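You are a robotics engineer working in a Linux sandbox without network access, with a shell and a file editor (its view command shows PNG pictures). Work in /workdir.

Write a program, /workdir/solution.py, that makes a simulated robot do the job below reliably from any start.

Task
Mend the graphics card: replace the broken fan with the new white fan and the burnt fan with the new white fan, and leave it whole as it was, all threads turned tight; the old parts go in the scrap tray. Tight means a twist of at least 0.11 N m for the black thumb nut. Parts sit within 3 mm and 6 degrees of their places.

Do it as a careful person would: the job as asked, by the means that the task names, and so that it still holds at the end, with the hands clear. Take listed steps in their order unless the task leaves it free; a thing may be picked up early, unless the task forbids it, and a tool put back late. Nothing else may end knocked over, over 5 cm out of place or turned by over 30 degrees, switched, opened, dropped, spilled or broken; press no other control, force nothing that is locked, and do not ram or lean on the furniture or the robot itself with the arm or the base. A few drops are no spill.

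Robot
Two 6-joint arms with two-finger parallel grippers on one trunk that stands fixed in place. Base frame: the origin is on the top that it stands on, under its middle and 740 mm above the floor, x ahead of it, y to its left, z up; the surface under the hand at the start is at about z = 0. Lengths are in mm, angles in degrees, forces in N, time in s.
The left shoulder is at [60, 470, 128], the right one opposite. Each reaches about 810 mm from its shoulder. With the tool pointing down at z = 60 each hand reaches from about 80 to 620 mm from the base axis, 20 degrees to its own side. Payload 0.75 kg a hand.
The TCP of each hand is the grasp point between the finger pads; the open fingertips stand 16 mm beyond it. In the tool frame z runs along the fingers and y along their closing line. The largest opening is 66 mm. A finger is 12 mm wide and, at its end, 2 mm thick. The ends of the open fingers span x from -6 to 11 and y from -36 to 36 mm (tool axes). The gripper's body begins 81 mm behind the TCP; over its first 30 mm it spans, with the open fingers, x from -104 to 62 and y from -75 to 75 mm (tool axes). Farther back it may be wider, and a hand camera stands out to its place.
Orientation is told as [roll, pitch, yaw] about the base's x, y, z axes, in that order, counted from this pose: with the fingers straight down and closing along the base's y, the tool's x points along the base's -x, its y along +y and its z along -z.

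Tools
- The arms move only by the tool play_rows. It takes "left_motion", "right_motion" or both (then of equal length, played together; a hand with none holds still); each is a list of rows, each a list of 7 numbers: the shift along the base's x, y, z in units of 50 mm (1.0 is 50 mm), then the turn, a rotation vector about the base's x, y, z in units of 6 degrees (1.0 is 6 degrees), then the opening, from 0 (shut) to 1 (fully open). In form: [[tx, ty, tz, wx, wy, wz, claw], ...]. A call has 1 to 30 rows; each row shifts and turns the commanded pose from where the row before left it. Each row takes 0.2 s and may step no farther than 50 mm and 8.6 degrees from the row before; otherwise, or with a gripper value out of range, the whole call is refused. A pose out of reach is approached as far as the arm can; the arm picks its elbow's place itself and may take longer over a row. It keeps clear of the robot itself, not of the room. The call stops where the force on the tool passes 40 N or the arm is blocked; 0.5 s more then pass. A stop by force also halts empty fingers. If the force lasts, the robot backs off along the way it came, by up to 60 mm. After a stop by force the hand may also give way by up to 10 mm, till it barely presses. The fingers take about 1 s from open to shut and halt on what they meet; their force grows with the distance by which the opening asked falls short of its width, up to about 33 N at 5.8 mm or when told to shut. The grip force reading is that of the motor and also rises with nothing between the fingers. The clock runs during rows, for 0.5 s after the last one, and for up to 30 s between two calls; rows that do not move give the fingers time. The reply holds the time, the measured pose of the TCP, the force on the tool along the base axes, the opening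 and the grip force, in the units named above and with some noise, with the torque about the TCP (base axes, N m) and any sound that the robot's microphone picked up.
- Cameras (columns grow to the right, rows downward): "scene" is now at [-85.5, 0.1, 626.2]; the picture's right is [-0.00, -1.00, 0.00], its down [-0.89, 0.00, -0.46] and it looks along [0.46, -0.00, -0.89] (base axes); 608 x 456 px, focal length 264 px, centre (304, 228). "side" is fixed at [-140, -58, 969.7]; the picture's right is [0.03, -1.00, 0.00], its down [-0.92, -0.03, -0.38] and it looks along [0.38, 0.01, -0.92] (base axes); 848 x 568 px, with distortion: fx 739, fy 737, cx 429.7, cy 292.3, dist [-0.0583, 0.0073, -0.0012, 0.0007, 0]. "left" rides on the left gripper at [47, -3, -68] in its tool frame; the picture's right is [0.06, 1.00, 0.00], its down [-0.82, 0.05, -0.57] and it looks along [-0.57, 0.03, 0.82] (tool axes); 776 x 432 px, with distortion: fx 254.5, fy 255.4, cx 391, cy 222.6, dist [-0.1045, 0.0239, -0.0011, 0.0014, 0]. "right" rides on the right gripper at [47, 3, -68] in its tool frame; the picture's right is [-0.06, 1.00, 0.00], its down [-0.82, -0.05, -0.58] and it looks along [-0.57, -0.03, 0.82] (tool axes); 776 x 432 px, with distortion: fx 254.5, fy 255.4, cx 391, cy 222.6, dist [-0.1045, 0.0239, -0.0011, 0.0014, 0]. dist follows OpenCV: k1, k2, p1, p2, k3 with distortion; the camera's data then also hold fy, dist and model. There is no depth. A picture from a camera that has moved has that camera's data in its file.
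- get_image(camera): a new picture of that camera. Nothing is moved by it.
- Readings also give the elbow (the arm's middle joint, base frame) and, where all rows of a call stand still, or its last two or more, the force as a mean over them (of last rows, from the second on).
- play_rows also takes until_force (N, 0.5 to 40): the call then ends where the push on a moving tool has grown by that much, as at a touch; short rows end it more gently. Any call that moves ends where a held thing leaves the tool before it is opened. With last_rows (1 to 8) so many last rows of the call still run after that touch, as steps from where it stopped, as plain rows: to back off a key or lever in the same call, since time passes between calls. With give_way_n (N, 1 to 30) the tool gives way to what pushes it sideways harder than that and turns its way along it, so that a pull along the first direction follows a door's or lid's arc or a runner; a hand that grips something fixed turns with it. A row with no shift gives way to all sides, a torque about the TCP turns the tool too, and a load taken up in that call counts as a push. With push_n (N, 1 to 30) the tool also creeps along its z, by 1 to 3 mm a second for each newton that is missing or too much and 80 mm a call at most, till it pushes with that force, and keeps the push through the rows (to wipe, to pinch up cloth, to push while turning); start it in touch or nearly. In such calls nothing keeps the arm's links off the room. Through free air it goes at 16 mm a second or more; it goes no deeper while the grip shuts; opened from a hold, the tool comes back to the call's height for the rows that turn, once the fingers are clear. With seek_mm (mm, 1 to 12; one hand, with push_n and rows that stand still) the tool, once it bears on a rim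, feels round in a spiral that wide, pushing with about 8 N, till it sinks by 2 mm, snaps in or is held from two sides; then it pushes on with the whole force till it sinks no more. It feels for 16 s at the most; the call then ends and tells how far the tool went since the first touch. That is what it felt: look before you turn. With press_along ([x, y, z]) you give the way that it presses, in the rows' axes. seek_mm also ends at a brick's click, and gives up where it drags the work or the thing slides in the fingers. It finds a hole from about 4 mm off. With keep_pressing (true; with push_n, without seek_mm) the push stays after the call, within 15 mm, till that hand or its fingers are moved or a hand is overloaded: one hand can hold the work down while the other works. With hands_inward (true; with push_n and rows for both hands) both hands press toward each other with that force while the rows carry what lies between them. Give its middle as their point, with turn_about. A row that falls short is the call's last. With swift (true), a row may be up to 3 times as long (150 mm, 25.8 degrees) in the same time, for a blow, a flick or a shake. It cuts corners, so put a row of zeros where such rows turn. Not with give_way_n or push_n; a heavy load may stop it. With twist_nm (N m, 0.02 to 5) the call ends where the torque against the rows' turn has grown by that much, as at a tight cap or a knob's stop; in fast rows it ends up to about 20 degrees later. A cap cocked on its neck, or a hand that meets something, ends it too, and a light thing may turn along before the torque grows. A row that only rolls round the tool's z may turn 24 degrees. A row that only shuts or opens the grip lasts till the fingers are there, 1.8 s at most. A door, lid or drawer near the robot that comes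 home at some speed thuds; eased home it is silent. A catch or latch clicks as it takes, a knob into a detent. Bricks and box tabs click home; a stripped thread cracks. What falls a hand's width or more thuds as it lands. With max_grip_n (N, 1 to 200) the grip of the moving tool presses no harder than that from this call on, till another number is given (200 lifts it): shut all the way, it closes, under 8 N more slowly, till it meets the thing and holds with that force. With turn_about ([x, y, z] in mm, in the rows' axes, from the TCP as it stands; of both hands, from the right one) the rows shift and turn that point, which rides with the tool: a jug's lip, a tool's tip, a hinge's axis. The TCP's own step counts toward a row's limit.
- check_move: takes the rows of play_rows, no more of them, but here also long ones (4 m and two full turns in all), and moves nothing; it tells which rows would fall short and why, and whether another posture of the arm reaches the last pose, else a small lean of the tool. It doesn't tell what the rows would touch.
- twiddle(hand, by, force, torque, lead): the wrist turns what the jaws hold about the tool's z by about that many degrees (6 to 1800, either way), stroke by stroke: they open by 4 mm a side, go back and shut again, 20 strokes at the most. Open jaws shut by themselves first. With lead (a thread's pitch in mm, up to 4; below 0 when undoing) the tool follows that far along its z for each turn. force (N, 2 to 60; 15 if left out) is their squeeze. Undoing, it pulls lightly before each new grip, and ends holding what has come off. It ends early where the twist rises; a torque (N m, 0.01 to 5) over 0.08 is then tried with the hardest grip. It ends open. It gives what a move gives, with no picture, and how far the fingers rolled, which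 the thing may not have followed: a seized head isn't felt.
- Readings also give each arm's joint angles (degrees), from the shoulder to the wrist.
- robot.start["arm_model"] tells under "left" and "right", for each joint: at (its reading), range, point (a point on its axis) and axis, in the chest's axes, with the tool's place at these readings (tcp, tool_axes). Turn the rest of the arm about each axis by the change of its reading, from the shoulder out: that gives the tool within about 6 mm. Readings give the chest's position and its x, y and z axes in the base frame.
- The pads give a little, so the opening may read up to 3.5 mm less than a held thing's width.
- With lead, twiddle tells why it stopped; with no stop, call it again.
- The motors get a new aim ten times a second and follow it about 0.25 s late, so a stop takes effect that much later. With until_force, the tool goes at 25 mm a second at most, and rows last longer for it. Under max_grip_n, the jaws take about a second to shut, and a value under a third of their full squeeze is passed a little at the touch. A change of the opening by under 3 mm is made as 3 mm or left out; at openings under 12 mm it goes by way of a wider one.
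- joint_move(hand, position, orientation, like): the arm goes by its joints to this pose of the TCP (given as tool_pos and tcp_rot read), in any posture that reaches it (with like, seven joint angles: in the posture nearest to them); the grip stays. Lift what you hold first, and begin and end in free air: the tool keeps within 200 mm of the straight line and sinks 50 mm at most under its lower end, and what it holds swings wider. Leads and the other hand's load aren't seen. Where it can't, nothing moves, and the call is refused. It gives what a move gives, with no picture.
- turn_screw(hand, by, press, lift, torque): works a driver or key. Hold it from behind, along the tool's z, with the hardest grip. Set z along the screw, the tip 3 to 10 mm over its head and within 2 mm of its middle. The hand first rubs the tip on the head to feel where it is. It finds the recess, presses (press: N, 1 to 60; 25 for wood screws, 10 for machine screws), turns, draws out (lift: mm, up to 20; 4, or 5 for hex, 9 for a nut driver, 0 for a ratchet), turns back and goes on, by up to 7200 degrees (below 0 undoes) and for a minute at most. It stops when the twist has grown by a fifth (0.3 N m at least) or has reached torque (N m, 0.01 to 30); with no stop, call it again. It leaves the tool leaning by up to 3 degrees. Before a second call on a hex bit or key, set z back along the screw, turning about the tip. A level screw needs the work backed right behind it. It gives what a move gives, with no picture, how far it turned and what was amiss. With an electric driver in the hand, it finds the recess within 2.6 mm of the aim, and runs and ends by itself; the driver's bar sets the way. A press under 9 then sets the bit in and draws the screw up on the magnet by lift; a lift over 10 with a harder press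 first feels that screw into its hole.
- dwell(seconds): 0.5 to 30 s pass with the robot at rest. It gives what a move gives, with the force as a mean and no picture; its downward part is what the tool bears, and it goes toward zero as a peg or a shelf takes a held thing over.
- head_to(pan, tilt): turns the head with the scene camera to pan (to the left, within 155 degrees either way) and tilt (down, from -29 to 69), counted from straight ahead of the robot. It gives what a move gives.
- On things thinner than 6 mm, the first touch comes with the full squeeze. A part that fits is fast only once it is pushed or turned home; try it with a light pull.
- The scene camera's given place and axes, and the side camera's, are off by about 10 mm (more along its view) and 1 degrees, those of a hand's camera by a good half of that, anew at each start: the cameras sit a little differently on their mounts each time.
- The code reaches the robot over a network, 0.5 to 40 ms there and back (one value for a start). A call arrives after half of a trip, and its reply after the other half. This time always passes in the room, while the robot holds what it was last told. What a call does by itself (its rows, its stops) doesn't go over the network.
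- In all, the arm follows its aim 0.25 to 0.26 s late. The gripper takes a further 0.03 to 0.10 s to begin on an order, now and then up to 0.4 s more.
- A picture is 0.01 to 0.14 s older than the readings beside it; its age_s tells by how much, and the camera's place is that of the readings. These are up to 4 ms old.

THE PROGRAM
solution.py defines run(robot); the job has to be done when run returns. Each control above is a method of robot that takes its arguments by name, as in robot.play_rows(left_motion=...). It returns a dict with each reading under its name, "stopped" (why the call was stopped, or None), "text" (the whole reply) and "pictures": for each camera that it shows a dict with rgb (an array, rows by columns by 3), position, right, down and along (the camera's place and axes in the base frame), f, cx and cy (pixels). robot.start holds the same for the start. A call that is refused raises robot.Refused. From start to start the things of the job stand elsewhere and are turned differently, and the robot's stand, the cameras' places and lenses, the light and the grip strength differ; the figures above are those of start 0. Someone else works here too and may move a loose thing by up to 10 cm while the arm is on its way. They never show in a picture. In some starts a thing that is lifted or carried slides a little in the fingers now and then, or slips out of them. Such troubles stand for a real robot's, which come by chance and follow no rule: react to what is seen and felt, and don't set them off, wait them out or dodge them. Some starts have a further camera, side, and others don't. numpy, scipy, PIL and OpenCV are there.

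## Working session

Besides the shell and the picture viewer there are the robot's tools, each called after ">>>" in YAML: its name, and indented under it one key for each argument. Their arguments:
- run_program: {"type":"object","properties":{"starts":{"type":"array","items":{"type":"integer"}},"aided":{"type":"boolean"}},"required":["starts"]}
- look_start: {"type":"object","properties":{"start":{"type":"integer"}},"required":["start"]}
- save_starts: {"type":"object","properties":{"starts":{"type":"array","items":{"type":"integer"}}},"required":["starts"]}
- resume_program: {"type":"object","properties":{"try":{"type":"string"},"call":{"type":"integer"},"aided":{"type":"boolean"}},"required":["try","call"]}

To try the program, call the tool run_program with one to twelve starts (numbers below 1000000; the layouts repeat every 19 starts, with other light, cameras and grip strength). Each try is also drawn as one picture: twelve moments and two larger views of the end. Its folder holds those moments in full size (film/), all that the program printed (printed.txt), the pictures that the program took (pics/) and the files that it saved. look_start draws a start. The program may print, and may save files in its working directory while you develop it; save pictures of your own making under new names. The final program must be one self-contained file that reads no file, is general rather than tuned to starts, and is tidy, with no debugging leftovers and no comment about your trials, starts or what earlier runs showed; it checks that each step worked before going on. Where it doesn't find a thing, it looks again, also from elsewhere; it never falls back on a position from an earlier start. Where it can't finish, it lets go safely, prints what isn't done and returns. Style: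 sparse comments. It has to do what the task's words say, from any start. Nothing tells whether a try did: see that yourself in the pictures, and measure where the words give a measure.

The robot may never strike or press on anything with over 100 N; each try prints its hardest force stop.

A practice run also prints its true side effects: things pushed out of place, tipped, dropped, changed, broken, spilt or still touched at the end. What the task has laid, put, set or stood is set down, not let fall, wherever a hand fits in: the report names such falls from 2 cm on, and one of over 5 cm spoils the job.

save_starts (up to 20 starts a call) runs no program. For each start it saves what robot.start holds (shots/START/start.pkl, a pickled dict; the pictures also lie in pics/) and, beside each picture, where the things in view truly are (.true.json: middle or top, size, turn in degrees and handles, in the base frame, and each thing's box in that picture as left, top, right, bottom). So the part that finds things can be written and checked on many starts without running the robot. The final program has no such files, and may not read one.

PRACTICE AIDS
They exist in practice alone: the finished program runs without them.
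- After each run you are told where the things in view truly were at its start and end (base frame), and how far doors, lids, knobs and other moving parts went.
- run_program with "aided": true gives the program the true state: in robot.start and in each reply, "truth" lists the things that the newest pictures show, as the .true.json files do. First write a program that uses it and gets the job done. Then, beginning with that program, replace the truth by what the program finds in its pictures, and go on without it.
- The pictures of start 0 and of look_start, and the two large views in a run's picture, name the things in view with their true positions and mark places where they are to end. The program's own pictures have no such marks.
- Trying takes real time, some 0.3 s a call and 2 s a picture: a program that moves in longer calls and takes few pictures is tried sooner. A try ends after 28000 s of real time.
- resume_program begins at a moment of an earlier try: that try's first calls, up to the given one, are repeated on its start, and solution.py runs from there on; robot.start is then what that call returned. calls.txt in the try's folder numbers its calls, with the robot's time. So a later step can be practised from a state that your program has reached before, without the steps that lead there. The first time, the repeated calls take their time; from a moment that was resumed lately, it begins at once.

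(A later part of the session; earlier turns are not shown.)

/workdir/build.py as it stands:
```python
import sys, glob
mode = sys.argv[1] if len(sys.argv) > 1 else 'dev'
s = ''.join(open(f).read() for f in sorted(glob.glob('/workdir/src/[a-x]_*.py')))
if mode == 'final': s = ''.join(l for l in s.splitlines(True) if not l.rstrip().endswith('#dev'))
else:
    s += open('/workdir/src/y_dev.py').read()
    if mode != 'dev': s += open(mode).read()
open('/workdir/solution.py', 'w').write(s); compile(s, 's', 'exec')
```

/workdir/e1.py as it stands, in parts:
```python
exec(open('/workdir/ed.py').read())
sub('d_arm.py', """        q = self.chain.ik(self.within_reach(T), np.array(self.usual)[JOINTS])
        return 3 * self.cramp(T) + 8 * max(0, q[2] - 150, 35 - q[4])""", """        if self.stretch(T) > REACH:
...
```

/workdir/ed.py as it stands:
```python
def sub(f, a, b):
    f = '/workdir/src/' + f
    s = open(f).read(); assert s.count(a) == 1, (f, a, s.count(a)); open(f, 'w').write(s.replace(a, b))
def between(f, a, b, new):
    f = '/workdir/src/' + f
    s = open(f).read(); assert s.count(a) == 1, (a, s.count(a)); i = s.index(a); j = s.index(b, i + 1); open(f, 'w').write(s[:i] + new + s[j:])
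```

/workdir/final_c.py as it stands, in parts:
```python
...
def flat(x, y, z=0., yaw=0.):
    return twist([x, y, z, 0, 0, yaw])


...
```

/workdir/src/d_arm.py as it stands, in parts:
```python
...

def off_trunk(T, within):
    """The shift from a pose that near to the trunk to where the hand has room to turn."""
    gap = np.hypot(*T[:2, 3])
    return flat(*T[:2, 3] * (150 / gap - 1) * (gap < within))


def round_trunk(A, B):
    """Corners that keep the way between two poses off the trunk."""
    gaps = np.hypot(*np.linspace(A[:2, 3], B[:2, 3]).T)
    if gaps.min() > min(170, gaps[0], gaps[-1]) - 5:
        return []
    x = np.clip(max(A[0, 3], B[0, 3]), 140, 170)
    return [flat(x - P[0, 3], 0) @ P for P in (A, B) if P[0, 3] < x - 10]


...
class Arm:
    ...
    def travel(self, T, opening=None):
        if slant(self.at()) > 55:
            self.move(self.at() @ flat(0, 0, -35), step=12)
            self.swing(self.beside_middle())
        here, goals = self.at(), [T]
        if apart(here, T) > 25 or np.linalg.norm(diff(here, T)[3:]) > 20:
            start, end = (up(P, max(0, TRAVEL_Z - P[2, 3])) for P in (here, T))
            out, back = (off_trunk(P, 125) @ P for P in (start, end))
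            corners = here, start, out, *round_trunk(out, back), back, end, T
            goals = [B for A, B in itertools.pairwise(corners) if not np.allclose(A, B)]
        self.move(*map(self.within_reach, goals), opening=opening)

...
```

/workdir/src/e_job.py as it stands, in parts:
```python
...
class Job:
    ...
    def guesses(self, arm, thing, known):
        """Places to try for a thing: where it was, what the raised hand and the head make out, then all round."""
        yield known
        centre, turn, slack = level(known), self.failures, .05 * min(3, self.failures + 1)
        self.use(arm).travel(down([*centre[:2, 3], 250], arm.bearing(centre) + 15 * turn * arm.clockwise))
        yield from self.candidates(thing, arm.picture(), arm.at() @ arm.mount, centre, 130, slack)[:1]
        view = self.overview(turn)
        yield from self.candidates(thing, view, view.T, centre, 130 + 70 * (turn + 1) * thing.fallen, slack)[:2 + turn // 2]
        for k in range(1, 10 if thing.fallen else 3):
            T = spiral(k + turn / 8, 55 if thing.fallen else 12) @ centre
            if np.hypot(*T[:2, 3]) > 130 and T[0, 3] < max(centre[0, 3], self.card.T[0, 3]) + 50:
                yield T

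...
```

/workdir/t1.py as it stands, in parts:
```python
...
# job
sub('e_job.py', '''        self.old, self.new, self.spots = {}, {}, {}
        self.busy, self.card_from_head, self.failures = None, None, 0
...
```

>>> resume_program:
  try: "100_start234"
  call: 539
  aided: true

```text
start 234: the program ran to its end; ended at 1193 s after 385 calls; force stops 0; side effects: none; picture: runs/106_start234/film.png
truly, at the start (base frame, mm): clamped graphics card middle [222.0, -61.0, 36.0], turned -78.0 degrees; white fan middle [208.0, 263.0, 10.0], turned -97.0 degrees; white fan middle [222.0, -61.0, 54.0], turned -78.0 degrees; white fan middle [197.0, 179.0, 10.0], turned -97.0 degrees; red shroud middle [222.0, -61.0, 59.0], turned -78.0 degrees; black thumb nut middle [202.0, 35.0, 72.0], turned -78.0 degrees; black thumb nut middle [242.0, -158.0, 72.0], turned -78.0 degrees; broken fan middle [210.0, -5.0, 54.0], turned -78.0 degrees; burnt fan middle [234.0, -118.0, 54.0], turned -78.0 degrees; vga scrap top [238.0, -354.0, 4.0], turned -69.0 degrees; graphics card leaflet middle [488.0, 14.0, 133.0], turned -98.0 degrees; scrap tray middle [238.0, -354.0, 14.0], turned -69.0 degrees; spares tray middle [203.0, 221.0, 6.0], turned -97.0 degrees; yellow cloth middle [293.0, -687.0, 18.0], its own corners [[178.0, -702.0, 2.0], [280.0, -682.0, 1.0], [345.0, -609.0, 6.0], [255.0, -739.0, 2.0]], 22% lying open
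truly, at the end (base frame, mm): clamped graphics card middle [222.0, -61.0, 36.0], turned -78.0 degrees; white fan middle [210.0, -5.0, 54.0], turned -78.0 degrees; white fan middle [222.0, -61.0, 54.0], turned -78.0 degrees; white fan middle [234.0, -118.0, 54.0], turned -78.0 degrees; red shroud middle [222.0, -61.0, 59.0], turned -78.0 degrees; black thumb nut middle [202.0, 35.0, 72.0], turned -16.0 degrees; black thumb nut middle [242.0, -158.0, 72.0], turned 26.0 degrees; broken fan middle [226.0, -316.0, 10.0], turned -69.0 degrees; burnt fan middle [254.0, -389.0, 10.0], turned -70.0 degrees; vga scrap top [239.0, -354.0, 4.0], turned -69.0 degrees; orange staff t-shirt middle [327.0, 597.0, 48.0], its own corners (two of the hem, then the upper outer ends) [[336.0, 503.0, 8.0], [308.0, 607.0, 6.0], [457.0, 517.0, 16.0], [268.0, 528.0, 5.0]], the middle of its top edge [360.0, 708.0, 8.0], 12% lying open; scrap tray middle [239.0, -354.0, 14.0], turned -69.0 degrees; wash basket middle [350.0, 605.0, 35.0], turned -90.0 degrees; yellow cloth middle [293.0, -687.0, 18.0], its own corners [[178.0, -702.0, 2.0], [280.0, -682.0, 1.0], [345.0, -609.0, 6.0], [255.0, -739.0, 2.0]], 22% lying open; spares tray middle [203.0, 221.0, 6.0], turned -97.0 degrees
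RESULT (-45, -130) True failures 0 time 45
RESULT (-40, -290) True failures 0 time 43
RESULT (70, -110) True failures 0 time 36
RESULT (-20, -110) True failures 0 time 45
put_on_nut: the thumb nut sat askew in the fingers
RESULT (0, -85) True failures 1 time 190
```

>>> resume_program:
  try: "100_start233"
  call: 392
  aided: true

```text
start 233: the program ran to its end; ended at 1049 s after 400 calls; force stops 0; side effects: none; picture: runs/107_start233/film.png
truly, at the start (base frame, mm): clamped graphics card middle [158.0, -24.0, 36.0], turned -96.0 degrees; white fan middle [194.0, 311.0, 10.0], turned -96.0 degrees; white fan middle [158.0, -24.0, 54.0], turned -96.0 degrees; white fan middle [203.0, 227.0, 10.0], turned 165.0 degrees; red shroud middle [158.0, -24.0, 59.0], turned -96.0 degrees; black thumb nut middle [168.0, 75.0, 72.0], turned -96.0 degrees; black thumb nut middle [148.0, -122.0, 72.0], turned -96.0 degrees; broken fan middle [164.0, 34.0, 54.0], turned -96.0 degrees; burnt fan middle [152.0, -82.0, 54.0], turned -96.0 degrees; vga scrap top [192.0, -297.0, 4.0], turned -113.0 degrees; graphics card leaflet middle [427.0, 120.0, 133.0], turned -108.0 degrees; scrap tray middle [192.0, -297.0, 14.0], turned -113.0 degrees; spares tray middle [190.0, 269.0, 6.0], turned -96.0 degrees
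truly, at the end (base frame, mm): clamped graphics card middle [158.0, -24.0, 36.0], turned -96.0 degrees; white fan middle [164.0, 33.0, 54.0], turned -96.0 degrees; white fan middle [158.0, -24.0, 54.0], turned -96.0 degrees; white fan middle [152.0, -82.0, 54.0], turned -96.0 degrees; red shroud middle [158.0, -23.0, 59.0], turned -95.0 degrees; black thumb nut middle [168.0, 75.0, 72.0], turned 6.0 degrees; black thumb nut middle [92.0, -224.0, 9.0], turned -3.0 degrees; broken fan middle [207.0, -267.0, 10.0], turned -113.0 degrees; burnt fan middle [176.0, -333.0, 10.0], turned -114.0 degrees; vga scrap top [192.0, -297.0, 4.0], turned -113.0 degrees; orange staff t-shirt middle [327.0, 647.0, 48.0], its own corners (two of the hem, then the upper outer ends) [[336.0, 553.0, 8.0], [308.0, 657.0, 6.0], [457.0, 567.0, 16.0], [268.0, 578.0, 5.0]], the middle of its top edge [360.0, 758.0, 8.0], 12% lying open; scrap tray middle [192.0, -297.0, 14.0], turned -113.0 degrees; yellow cloth middle [293.0, -637.0, 18.0], its own corners [[178.0, -652.0, 2.0], [280.0, -632.0, 1.0], [345.0, -559.0, 6.0], [255.0, -689.0, 2.0]], 22% lying open; wash basket middle [350.0, 655.0, 35.0], turned -90.0 degrees; spares tray middle [190.0, 269.0, 6.0], turned -96.0 degrees; graphics card leaflet middle [427.0, 120.0, 133.0], turned -108.0 degrees
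RESULT (-40, 130) True failures 0 time 50
RESULT (-10, 320) True failures 0 time 43
RESULT (40, 105) True failures 0 time 36
RESULT (-45, 250) True failures 0 time 48
put_on_nut: the thumb nut sat askew in the fingers
RESULT (0, 95) True failures 1 time 200
```

```bash
cd /workdir && for d in runs/106* runs/107*; do echo == $d; grep -E 'STATE|STAGED|PRINT|FELL|FORCE|plan|candidates|TEXT|twist' $d/dev.txt | cut -c1-110 | uniq | head -60; done
```

```text
== runs/106_start234
STATE /workdir/runs/100_start234/states.pkl 539 put_on_nut
   plan 3 right yaw 135 pitch 0 [0. 0.]
STAGED (-45, -130) 0 [ -44. -128.]
   plan 0 right yaw 180 pitch 0 [0. 0.]
   candidates thumb nut [(0.77, [-43.0, -132.0]), (0.1, [-61.0, -219.0]), (0.08, [-60.0, -168.0]), (0.08, [-61
   candidates thumb nut [(0.93, [-41.0, -116.0]), (0.25, [-60.0, -340.0]), (0.24, [-60.0, -263.0]), (0.23, [-6
   plan 2 right yaw -150 pitch 0 [0. 0.]
   FELL SHORT [ -0.76   8.31   3.1   -0.04 -11.72 -31.62]
PRINT RESULT (-45, -130) True failures 0 time 45
   plan 0 right yaw 120 pitch 0 [0. 0.]
   FORCE 764.6 [4.4, -7.2, 20.7]
STAGED (-40, -290) 0 [ -40. -290.]
   plan 0 right yaw 180 pitch 0 [0. 0.]
   candidates thumb nut [(0.58, [-42.0, -287.0]), (0.09, [-61.0, -219.0]), (0.09, [-61.0, -124.0]), (0.08, [-6
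   candidates thumb nut [(1.08, [-40.0, -273.0]), (0.25, [-60.0, -340.0]), (0.23, [-62.0, -313.0]), (0.21, [-6
   plan 0 right yaw -165 pitch 0 [0. 0.]
PRINT RESULT (-40, -290) True failures 0 time 43
   plan 3 right yaw 60 pitch 0 [0. 0.]
STAGED (70, -110) 0 [  70. -107.]
   plan 0 right yaw 180 pitch 0 [0. 0.]
   candidates thumb nut [(1.1, [70.0, -110.0]), (0.09, [-63.0, -126.0]), (0.09, [-62.0, -216.0]), (0.08, [-62.
   plan 3 right yaw 135 pitch 0 [0. 0.]
   FORCE 879.0 [0.9, -10.0, 20.1]
PRINT RESULT (70, -110) True failures 0 time 36
   plan 14 right yaw -120 pitch 0 [0. 0.]
STAGED (-20, -110) 0 [ -20. -107.]
   plan 0 right yaw 180 pitch 0 [0. 0.]
   candidates thumb nut [(0.96, [-20.0, -111.0]), (0.09, [-62.0, -216.0]), (0.08, [-60.0, -164.0]), (0.08, [-5
   plan 15 right yaw -30 pitch 0 [0. 0.]
PRINT RESULT (-20, -110) True failures 0 time 45
   plan 28 right yaw -105 pitch 12 [-1. -3.]
   FELL SHORT [ 0.73 -0.11  0.34 -0.51 -1.08  1.36]
   FORCE 987.4 [2.2, -8.7, 20.1]
STAGED (0, -85) 12 [ -1. -81.]
   plan 0 right yaw 180 pitch 0 [0. 0.]
   candidates thumb nut [(0.96, [0.0, -85.0]), (0.09, [-62.0, -217.0]), (0.09, [-60.0, -123.0]), (0.08, [-60.0
   plan 30 right yaw -15 pitch 12 [ 3. -1.]
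PRINT put_on_nut: the thumb nut sat askew in the fingers
   plan 0 right yaw -15 pitch 0 [0. 0.]
   twist 2120 0.16 0.1
   twist 2124 0.18 0.1
   twist 2128 0.25 0.1
PRINT RESULT (0, -85) True failures 1 time 190
== runs/107_start233
STATE /workdir/runs/100_start233/states.pkl 392 put_on_nut
   plan 3 left yaw -135 pitch 0 [0. 0.]
STAGED (-40, 130) 0 [-40. 127.]
   plan 0 left yaw 0 pitch 0 [0. 0.]
   candidates thumb nut [(0.76, [-42.0, 134.0]), (0.65, [126.0, 71.0]), (0.59, [146.0, 128.0]), (0.53, [178.0,
   candidates thumb nut [(0.96, [-29.0, 113.0]), (0.68, [151.0, 89.0]), (0.53, [148.0, 71.0]), (0.25, [136.0, 
   plan 3 left yaw -45 pitch 0 [0. 0.]
   FELL SHORT [  1.23   7.81   3.53  -0.56 -11.94 -39.13]
PRINT RESULT (-40, 130) True failures 0 time 50
   plan 9 left yaw -120 pitch 9 [-1. -2.]
STAGED (-10, 320) 9 [-13. 318.]
   plan 0 left yaw 0 pitch 0 [0. 0.]
   candidates thumb nut [(0.58, [181.0, 115.0]), (0.56, [151.0, 116.0]), (0.34, [133.0, 88.0]), (0.34, [123.0,
   candidates thumb nut [(1.16, [-7.0, 306.0]), (0.67, [151.0, 89.0]), (0.54, [148.0, 71.0]), (0.25, [136.0, 1
   plan 8 left yaw -30 pitch 6 [ 1. -1.]
PRINT RESULT (-10, 320) True failures 0 time 43
   plan 14 left yaw 45 pitch 0 [0. 0.]
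STAGED (40, 105) 0 [ 39. 106.]
   plan 0 left yaw 0 pitch 0 [0. 0.]
   candidates thumb nut [(0.97, [42.0, 113.0]), (0.6, [150.0, 119.0]), (0.55, [180.0, 115.0]), (0.38, [120.0, 
   plan 6 left yaw 60 pitch 0 [0. 0.]
PRINT RESULT (40, 105) True failures 0 time 36
   plan 0 left yaw -120 pitch 0 [0. 0.]
STAGED (-45, 250) 0 [-48. 249.]
   plan 0 left yaw 0 pitch 0 [0. 0.]
   candidates thumb nut [(0.72, [-47.0, 246.0]), (0.6, [150.0, 116.0]), (0.55, [180.0, 112.0]), (0.39, [120.0,
   candidates thumb nut [(1.06, [-38.0, 236.0]), (0.67, [151.0, 89.0]), (0.25, [193.0, 95.0]), (0.24, [136.0, 
   plan 0 left yaw -30 pitch 0 [0. 0.]
PRINT RESULT (-45, 250) True failures 0 time 48
   plan 22 left yaw 105 pitch 6 [-0.  2.]
STAGED (0, 95) 6 [ 1. 92.]
   plan 0 left yaw 0 pitch 0 [0. 0.]
   candidates thumb nut [(0.99, [3.0, 99.0]), (0.58, [148.0, 116.0]), (0.55, [178.0, 113.0]), (0.37, [118.0, 1
   plan 22 left yaw -165 pitch 6 [-2. -0.]
PRINT put_on_nut: the thumb nut sat askew in the fingers
   plan 0 left yaw -165 pitch 0 [0. 0.]
   twist 2170 0.1 0.1
   twist 2174 0.11 0.1
   twist 2178 0.18 0.1
   twist 2182 0.23 0.1
PRINT RESULT (0, 95) True failures 1 time 200
```

```bash
cd /workdir && python3 - <<'E'
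from ed import *
between('d_arm.py', 'def off_trunk(T, within):', 'def round_trunk', '''def off_trunk(T, gap):
    """The shift that takes a pose beside the trunk to that distance from it."""
    return flat(*T[:2, 3] * max(0, gap / np.hypot(*T[:2, 3]) - 1) * (T[0, 3] < 100))


''')
sub('d_arm.py', 'off_trunk(P, 125)', 'off_trunk(P, 170)')
E
sed -i 's/^PLACES = .*/PLACES = {234: [(-45, -130), (-25, -85), (60, -100), (-30, -110)],/; s/^          233: .*/          233: [(-40, 130), (20, 100), (-30, 90)]}/' exp_m.py && python3 build.py exp_m.py
```

```text
(no output)
```

>>> resume_program:
  try: "100_start234"
  call: 539
  aided: true

```text
start 234: the program ran to its end; ended at 916 s after 176 calls; force stops 0; side effects: none; picture: runs/108_start234/film.png
truly, at the start (base frame, mm): clamped graphics card middle [222.0, -61.0, 36.0], turned -78.0 degrees; white fan middle [208.0, 263.0, 10.0], turned -97.0 degrees; white fan middle [222.0, -61.0, 54.0], turned -78.0 degrees; white fan middle [197.0, 179.0, 10.0], turned -97.0 degrees; red shroud middle [222.0, -61.0, 59.0], turned -78.0 degrees; black thumb nut middle [202.0, 35.0, 72.0], turned -78.0 degrees; black thumb nut middle [242.0, -158.0, 72.0], turned -78.0 degrees; broken fan middle [210.0, -5.0, 54.0], turned -78.0 degrees; burnt fan middle [234.0, -118.0, 54.0], turned -78.0 degrees; vga scrap top [238.0, -354.0, 4.0], turned -69.0 degrees; graphics card leaflet middle [488.0, 14.0, 133.0], turned -98.0 degrees; scrap tray middle [238.0, -354.0, 14.0], turned -69.0 degrees; spares tray middle [203.0, 221.0, 6.0], turned -97.0 degrees; yellow cloth middle [293.0, -687.0, 18.0], its own corners [[178.0, -702.0, 2.0], [280.0, -682.0, 1.0], [345.0, -609.0, 6.0], [255.0, -739.0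, 2.0]], 22% lying open
truly, at the end (base frame, mm): clamped graphics card middle [222.0, -61.0, 36.0], turned -78.0 degrees; white fan middle [210.0, -5.0, 54.0], turned -78.0 degrees; white fan middle [222.0, -61.0, 54.0], turned -78.0 degrees; white fan middle [234.0, -118.0, 54.0], turned -78.0 degrees; red shroud middle [222.0, -61.0, 59.0], turned -78.0 degrees; black thumb nut middle [201.0, 36.0, 72.0], turned -16.0 degrees; black thumb nut middle [-26.0, -70.0, 9.0], turned 178.0 degrees; broken fan middle [226.0, -316.0, 10.0], turned -69.0 degrees; burnt fan middle [254.0, -389.0, 10.0], turned -70.0 degrees; vga scrap top [239.0, -354.0, 4.0], turned -69.0 degrees; orange staff t-shirt middle [327.0, 597.0, 48.0], its own corners (two of the hem, then the upper outer ends) [[336.0, 503.0, 8.0], [308.0, 607.0, 6.0], [457.0, 517.0, 16.0], [268.0, 528.0, 5.0]], the middle of its top edge [360.0, 708.0, 8.0], 12% lying open; scrap tray middle [239.0, -354.0, 14.0], turned -69.0 degrees; wash basket middle [350.0, 605.0, 35.0], turned -90.0 degrees; yellow cloth middle [293.0, -687.0, 18.0], its own corners [[178.0, -702.0, 2.0], [280.0, -682.0, 1.0], [345.0, -609.0, 6.0], [255.0, -739.0, 2.0]], 22% lying open; spares tray middle [203.0, 221.0, 6.0], turned -97.0 degrees
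RESULT (-45, -130) True failures 0 time 45
trial: the thumb nut is not to be seen
trial: the thumb nut is not to be seen
trial: the thumb nut is not to be seen
trial: the thumb nut is not to be seen
trial: the thumb nut is not to be seen
trial: the thumb nut is not to be seen
trial: the thumb nut is not to be seen
trial: the thumb nut is not to be seen
RESULT (-25, -85) False failures 7 time 127
```

>>> resume_program:
  try: "100_start233"
  call: 392
  aided: true

```text
start 233: the program ran to its end; ended at 893 s after 272 calls; force stops 0; side effects: none; picture: runs/109_start233/film.png
truly, at the start (base frame, mm): clamped graphics card middle [158.0, -24.0, 36.0], turned -96.0 degrees; white fan middle [194.0, 311.0, 10.0], turned -96.0 degrees; white fan middle [158.0, -24.0, 54.0], turned -96.0 degrees; white fan middle [203.0, 227.0, 10.0], turned 165.0 degrees; red shroud middle [158.0, -24.0, 59.0], turned -96.0 degrees; black thumb nut middle [168.0, 75.0, 72.0], turned -96.0 degrees; black thumb nut middle [148.0, -122.0, 72.0], turned -96.0 degrees; broken fan middle [164.0, 34.0, 54.0], turned -96.0 degrees; burnt fan middle [152.0, -82.0, 54.0], turned -96.0 degrees; vga scrap top [192.0, -297.0, 4.0], turned -113.0 degrees; graphics card leaflet middle [427.0, 120.0, 133.0], turned -108.0 degrees; scrap tray middle [192.0, -297.0, 14.0], turned -113.0 degrees; spares tray middle [190.0, 269.0, 6.0], turned -96.0 degrees
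truly, at the end (base frame, mm): clamped graphics card middle [158.0, -24.0, 36.0], turned -96.0 degrees; white fan middle [164.0, 33.0, 54.0], turned -96.0 degrees; white fan middle [158.0, -24.0, 54.0], turned -96.0 degrees; white fan middle [152.0, -82.0, 54.0], turned -96.0 degrees; red shroud middle [158.0, -23.0, 59.0], turned -95.0 degrees; black thumb nut middle [168.0, 75.0, 72.0], turned -81.0 degrees; black thumb nut middle [92.0, -224.0, 9.0], turned -3.0 degrees; broken fan middle [207.0, -267.0, 10.0], turned -113.0 degrees; burnt fan middle [176.0, -333.0, 10.0], turned -114.0 degrees; vga scrap top [192.0, -297.0, 4.0], turned -113.0 degrees; orange staff t-shirt middle [327.0, 647.0, 48.0], its own corners (two of the hem, then the upper outer ends) [[336.0, 553.0, 8.0], [308.0, 657.0, 6.0], [457.0, 567.0, 16.0], [268.0, 578.0, 5.0]], the middle of its top edge [360.0, 758.0, 8.0], 12% lying open; scrap tray middle [192.0, -297.0, 14.0], turned -113.0 degrees; yellow cloth middle [293.0, -637.0, 18.0], its own corners [[178.0, -652.0, 2.0], [280.0, -632.0, 1.0], [345.0, -559.0, 6.0], [255.0, -689.0, 2.0]], 22% lying open; wash basket middle [350.0, 655.0, 35.0], turned -90.0 degrees; spares tray middle [190.0, 269.0, 6.0], turned -96.0 degrees; graphics card leaflet middle [427.0, 120.0, 133.0], turned -108.0 degrees
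RESULT (-40, 130) True failures 0 time 47
RESULT (20, 100) True failures 0 time 45
RESULT (-30, 90) True failures 0 time 182
```

```bash
cd /workdir; for d in runs/108* runs/109*; do echo == $d; grep -E 'STAGED|PRINT|FELL|FORCE|TEXT|twist' $d/dev.txt | cut -c1-110 | uniq | head -60; done
```

```text
== runs/108_start234
STAGED (-45, -130) 0 [ -47. -127.]
PRINT RESULT (-45, -130) True failures 0 time 45
STAGED (-25, -85) 9 [-23. -75.]
PRINT trial: the thumb nut is not to be seen
PRINT RESULT (-25, -85) False failures 7 time 127
== runs/109_start233
STAGED (-40, 130) 0 [-41. 127.]
PRINT RESULT (-40, 130) True failures 0 time 47
STAGED (20, 100) 3 [ 20. 100.]
   FELL SHORT [ 1.13  0.67 -1.23 -0.36 -1.02  0.51]
PRINT RESULT (20, 100) True failures 0 time 45
STAGED (-30, 90) 6 [-29.  89.]
   twist 2170 0.13 0.1
   twist 2174 0.19 0.1
   twist 2178 0.22 0.1
PRINT RESULT (-30, 90) True failures 0 time 182
```

```bash
cd /workdir && grep -A8 'STAGED (-25' runs/108*/dev.txt | cut -c1-170; python3 - <<'E'
from ed import *
sub('e_job.py', '130 + 70 * (turn + 1) * thing.fallen, slack)', '130 + 70 * (turn + thing.fallen), slack)')
E
sed -i 's/^PLACES = .*/PLACES = {234: [(-45, -130), (-25, -85), (80, -40), (-30, -110)],/' exp_m.py && python3 build.py exp_m.py
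```

```text
STAGED (-25, -85) 9 [-23. -75.]
STEP trial t 785.5
   plan 0 right yaw 180 pitch 0 [0. 0.]
   NOT SEEN    look #12 right thumb nut [] []
   candidates thumb nut [(0.61, [-21.0, -87.0]), (0.09, [-62.0, -216.0]), (0.09, [-60.0, -254.0]), (0.08, [-61.0, -127.0]), (0.08, [-61.0, -167.0])]
   candidates thumb nut [(0.25, [-60.0, -340.0]), (0.23, [-60.0, -263.0]), (0.23, [-61.0, -280.0]), (0.23, [-62.0, -313.0]), (0.21, [-62.0, -236.0])]
   NOT SEEN    look #15 right thumb nut [] []
   NOT SEEN    look #16 right thumb nut [] []
PRINT trial: the thumb nut is not to be seen
```

>>> resume_program:
  try: "100_start234"
  call: 539
  aided: true

```text
start 234: the program ran to its end; ended at 1172 s after 353 calls; force stops 0; side effects: none; picture: runs/110_start234/film.png
truly, at the start (base frame, mm): clamped graphics card middle [222.0, -61.0, 36.0], turned -78.0 degrees; white fan middle [208.0, 263.0, 10.0], turned -97.0 degrees; white fan middle [222.0, -61.0, 54.0], turned -78.0 degrees; white fan middle [197.0, 179.0, 10.0], turned -97.0 degrees; red shroud middle [222.0, -61.0, 59.0], turned -78.0 degrees; black thumb nut middle [202.0, 35.0, 72.0], turned -78.0 degrees; black thumb nut middle [242.0, -158.0, 72.0], turned -78.0 degrees; broken fan middle [210.0, -5.0, 54.0], turned -78.0 degrees; burnt fan middle [234.0, -118.0, 54.0], turned -78.0 degrees; vga scrap top [238.0, -354.0, 4.0], turned -69.0 degrees; graphics card leaflet middle [488.0, 14.0, 133.0], turned -98.0 degrees; scrap tray middle [238.0, -354.0, 14.0], turned -69.0 degrees; spares tray middle [203.0, 221.0, 6.0], turned -97.0 degrees; yellow cloth middle [293.0, -687.0, 18.0], its own corners [[178.0, -702.0, 2.0], [280.0, -682.0, 1.0], [345.0, -609.0, 6.0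], [255.0, -739.0, 2.0]], 22% lying open
truly, at the end (base frame, mm): clamped graphics card middle [222.0, -61.0, 36.0], turned -78.0 degrees; white fan middle [210.0, -5.0, 54.0], turned -78.0 degrees; white fan middle [222.0, -61.0, 54.0], turned -78.0 degrees; white fan middle [234.0, -118.0, 54.0], turned -78.0 degrees; red shroud middle [222.0, -61.0, 59.0], turned -78.0 degrees; black thumb nut middle [202.0, 36.0, 72.0], turned -16.0 degrees; black thumb nut middle [242.0, -158.0, 72.0], turned 30.0 degrees; broken fan middle [226.0, -316.0, 10.0], turned -69.0 degrees; burnt fan middle [254.0, -389.0, 10.0], turned -70.0 degrees; vga scrap top [239.0, -354.0, 4.0], turned -69.0 degrees; orange staff t-shirt middle [327.0, 597.0, 48.0], its own corners (two of the hem, then the upper outer ends) [[336.0, 503.0, 8.0], [308.0, 607.0, 6.0], [457.0, 517.0, 16.0], [268.0, 528.0, 5.0]], the middle of its top edge [360.0, 708.0, 8.0], 12% lying open; scrap tray middle [239.0, -354.0, 14.0], turned -69.0 degrees; wash basket middle [350.0, 605.0, 35.0], turned -90.0 degrees; yellow cloth middle [293.0, -687.0, 18.0], its own corners [[178.0, -702.0, 2.0], [280.0, -682.0, 1.0], [345.0, -609.0, 6.0], [255.0, -739.0, 2.0]], 22% lying open; spares tray middle [203.0, 221.0, 6.0], turned -97.0 degrees
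RESULT (-45, -130) True failures 0 time 48
RESULT (-25, -85) True failures 0 time 57
trial: the thumb nut is not to be seen
trial: the thumb nut slipped out of the fingers
RESULT (80, -40) True failures 2 time 128
RESULT (-30, -110) True failures 0 time 132
```

```bash
cd /workdir; for d in runs/110*; do echo == $d; grep -E 'STAGED|PRINT|FELL|FORCE|TEXT|twist' $d/dev.txt | cut -c1-110 | uniq | head -60; done
```

```text
== runs/110_start234
STAGED (-45, -130) 0 [ -47. -126.]
PRINT RESULT (-45, -130) True failures 0 time 48
STAGED (-25, -85) 9 [-24. -83.]
PRINT RESULT (-25, -85) True failures 0 time 57
STAGED (80, -40) 9 [ 83. -40.]
PRINT trial: the thumb nut is not to be seen
   TEXT 929.1 stopped in row 11 (right hand): the held thing left the tool; the commanded pose is now the meas
PRINT trial: the thumb nut slipped out of the fingers
   FELL SHORT [ 0.13 -0.69 -0.47 -0.14  0.27  0.34]
   FORCE 955.4 [-1.6, -9.7, 22.3]
PRINT RESULT (80, -40) True failures 2 time 128
STAGED (-30, -110) 0 [ -30. -107.]
   twist 2120 0.12 0.12
   twist 2124 0.2 0.12
PRINT RESULT (-30, -110) True failures 0 time 132
```

```bash
cd /workdir && python3 build.py final && wc -l solution.py && (grep -nE 'dev|FITS|VERBOSE|open\(|pickle|truth' solution.py; awk 'length>130' solution.py | wc -l); diff final_c.py solution.py; cp solution.py final_d.py; rm -rf src_111; cp -r src src_111
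```

```text
1788 solution.py
0
561a562,566
> def off_trunk(T, gap):
>     """The shift that takes a pose beside the trunk to that distance from it."""
>     return flat(*T[:2, 3] * max(0, gap / np.hypot(*T[:2, 3]) - 1) * (T[0, 3] < 100))
> 
> 
673a679,682
>     def relief(self, T):
>         """The shift that brings a viewpoint in from far out, or away from the trunk."""
>         return off_trunk(T, 150) if self.cramp(T) > 20 else flat(*-.5 * max(0, self.stretch(T) - REACH) * self.outward(T))
> 
788,789c797,799
<             corners = start, *round_trunk(start, end), end
<             goals = [P for P in corners if not np.allclose(P, here) and not np.allclose(P, T)] + goals
---
>             out, back = (off_trunk(P, 170) @ P for P in (start, end))
>             corners = here, start, out, *round_trunk(out, back), back, end, T
>             goals = [B for A, B in itertools.pairwise(corners) if not np.allclose(A, B)]
1069c1079
<     def candidates(self, thing, view, camera, centre, span):
---
>     def candidates(self, thing, view, camera, centre, span, slack=0.):
1073c1083
<         found = [(score - apart(D, np.eye(4)) / 1500, centre @ D) for score, D in found if score > thing.likeness]
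---
>         found = [(score - apart(D, np.eye(4)) / 1500, centre @ D) for score, D in found if score > thing.likeness - slack]
1075c1085
<                 if -120 < T[0, 3] < 420 and not printed(view, inv(camera) @ T)
---
>                 if -120 < T[0, 3] < 420 and not (T[0, 3] > 150 and printed(view, inv(camera) @ T))
1081c1091
<         centre, turn = level(known), self.failures
---
>         centre, turn, slack = level(known), self.failures, .05 * min(3, self.failures + 1)
1083c1093
<         yield from self.candidates(thing, arm.picture(), arm.at() @ arm.mount, centre, 130)[:1]
---
>         yield from self.candidates(thing, arm.picture(), arm.at() @ arm.mount, centre, 130, slack)[:1]
1085c1095
<         yield from self.candidates(thing, view, view.T, centre, 130 + 70 * (turn + 1) * thing.fallen)[:2 + turn // 2]
---
>         yield from self.candidates(thing, view, view.T, centre, 130 + 70 * (turn + thing.fallen), slack)[:2 + turn // 2]
1099,1102d1108
<         def viewpoint():
<             T = level(thing.T) @ stand
<             return T if close else flat(*-.5 * max(0, arm.stretch(T) - REACH) * arm.outward(T)) @ T
< 
1107c1113,1114
<                     self.use(arm).travel(viewpoint(), opening)
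---
>                     aside = np.eye(4) if close else arm.relief(level(thing.T) @ stand)
>                     self.use(arm).travel(aside @ level(thing.T) @ stand, opening)
1110c1117
<                     if apart(arm.at(), viewpoint()) < 15:
---
>                     if apart(arm.at(), aside @ level(thing.T) @ stand) < 15:
1187c1194,1195
<         cost = awkward + np.hypot(x - source[0, 3], y - source[1, 3]) / 25
---
>         by_trunk = np.maximum(0, 210 - np.hypot(x, y)) * isinstance(part, Nut)
>         cost = awkward + by_trunk / 3 + np.hypot(x - source[0, 3], y - source[1, 3]) / 25
```

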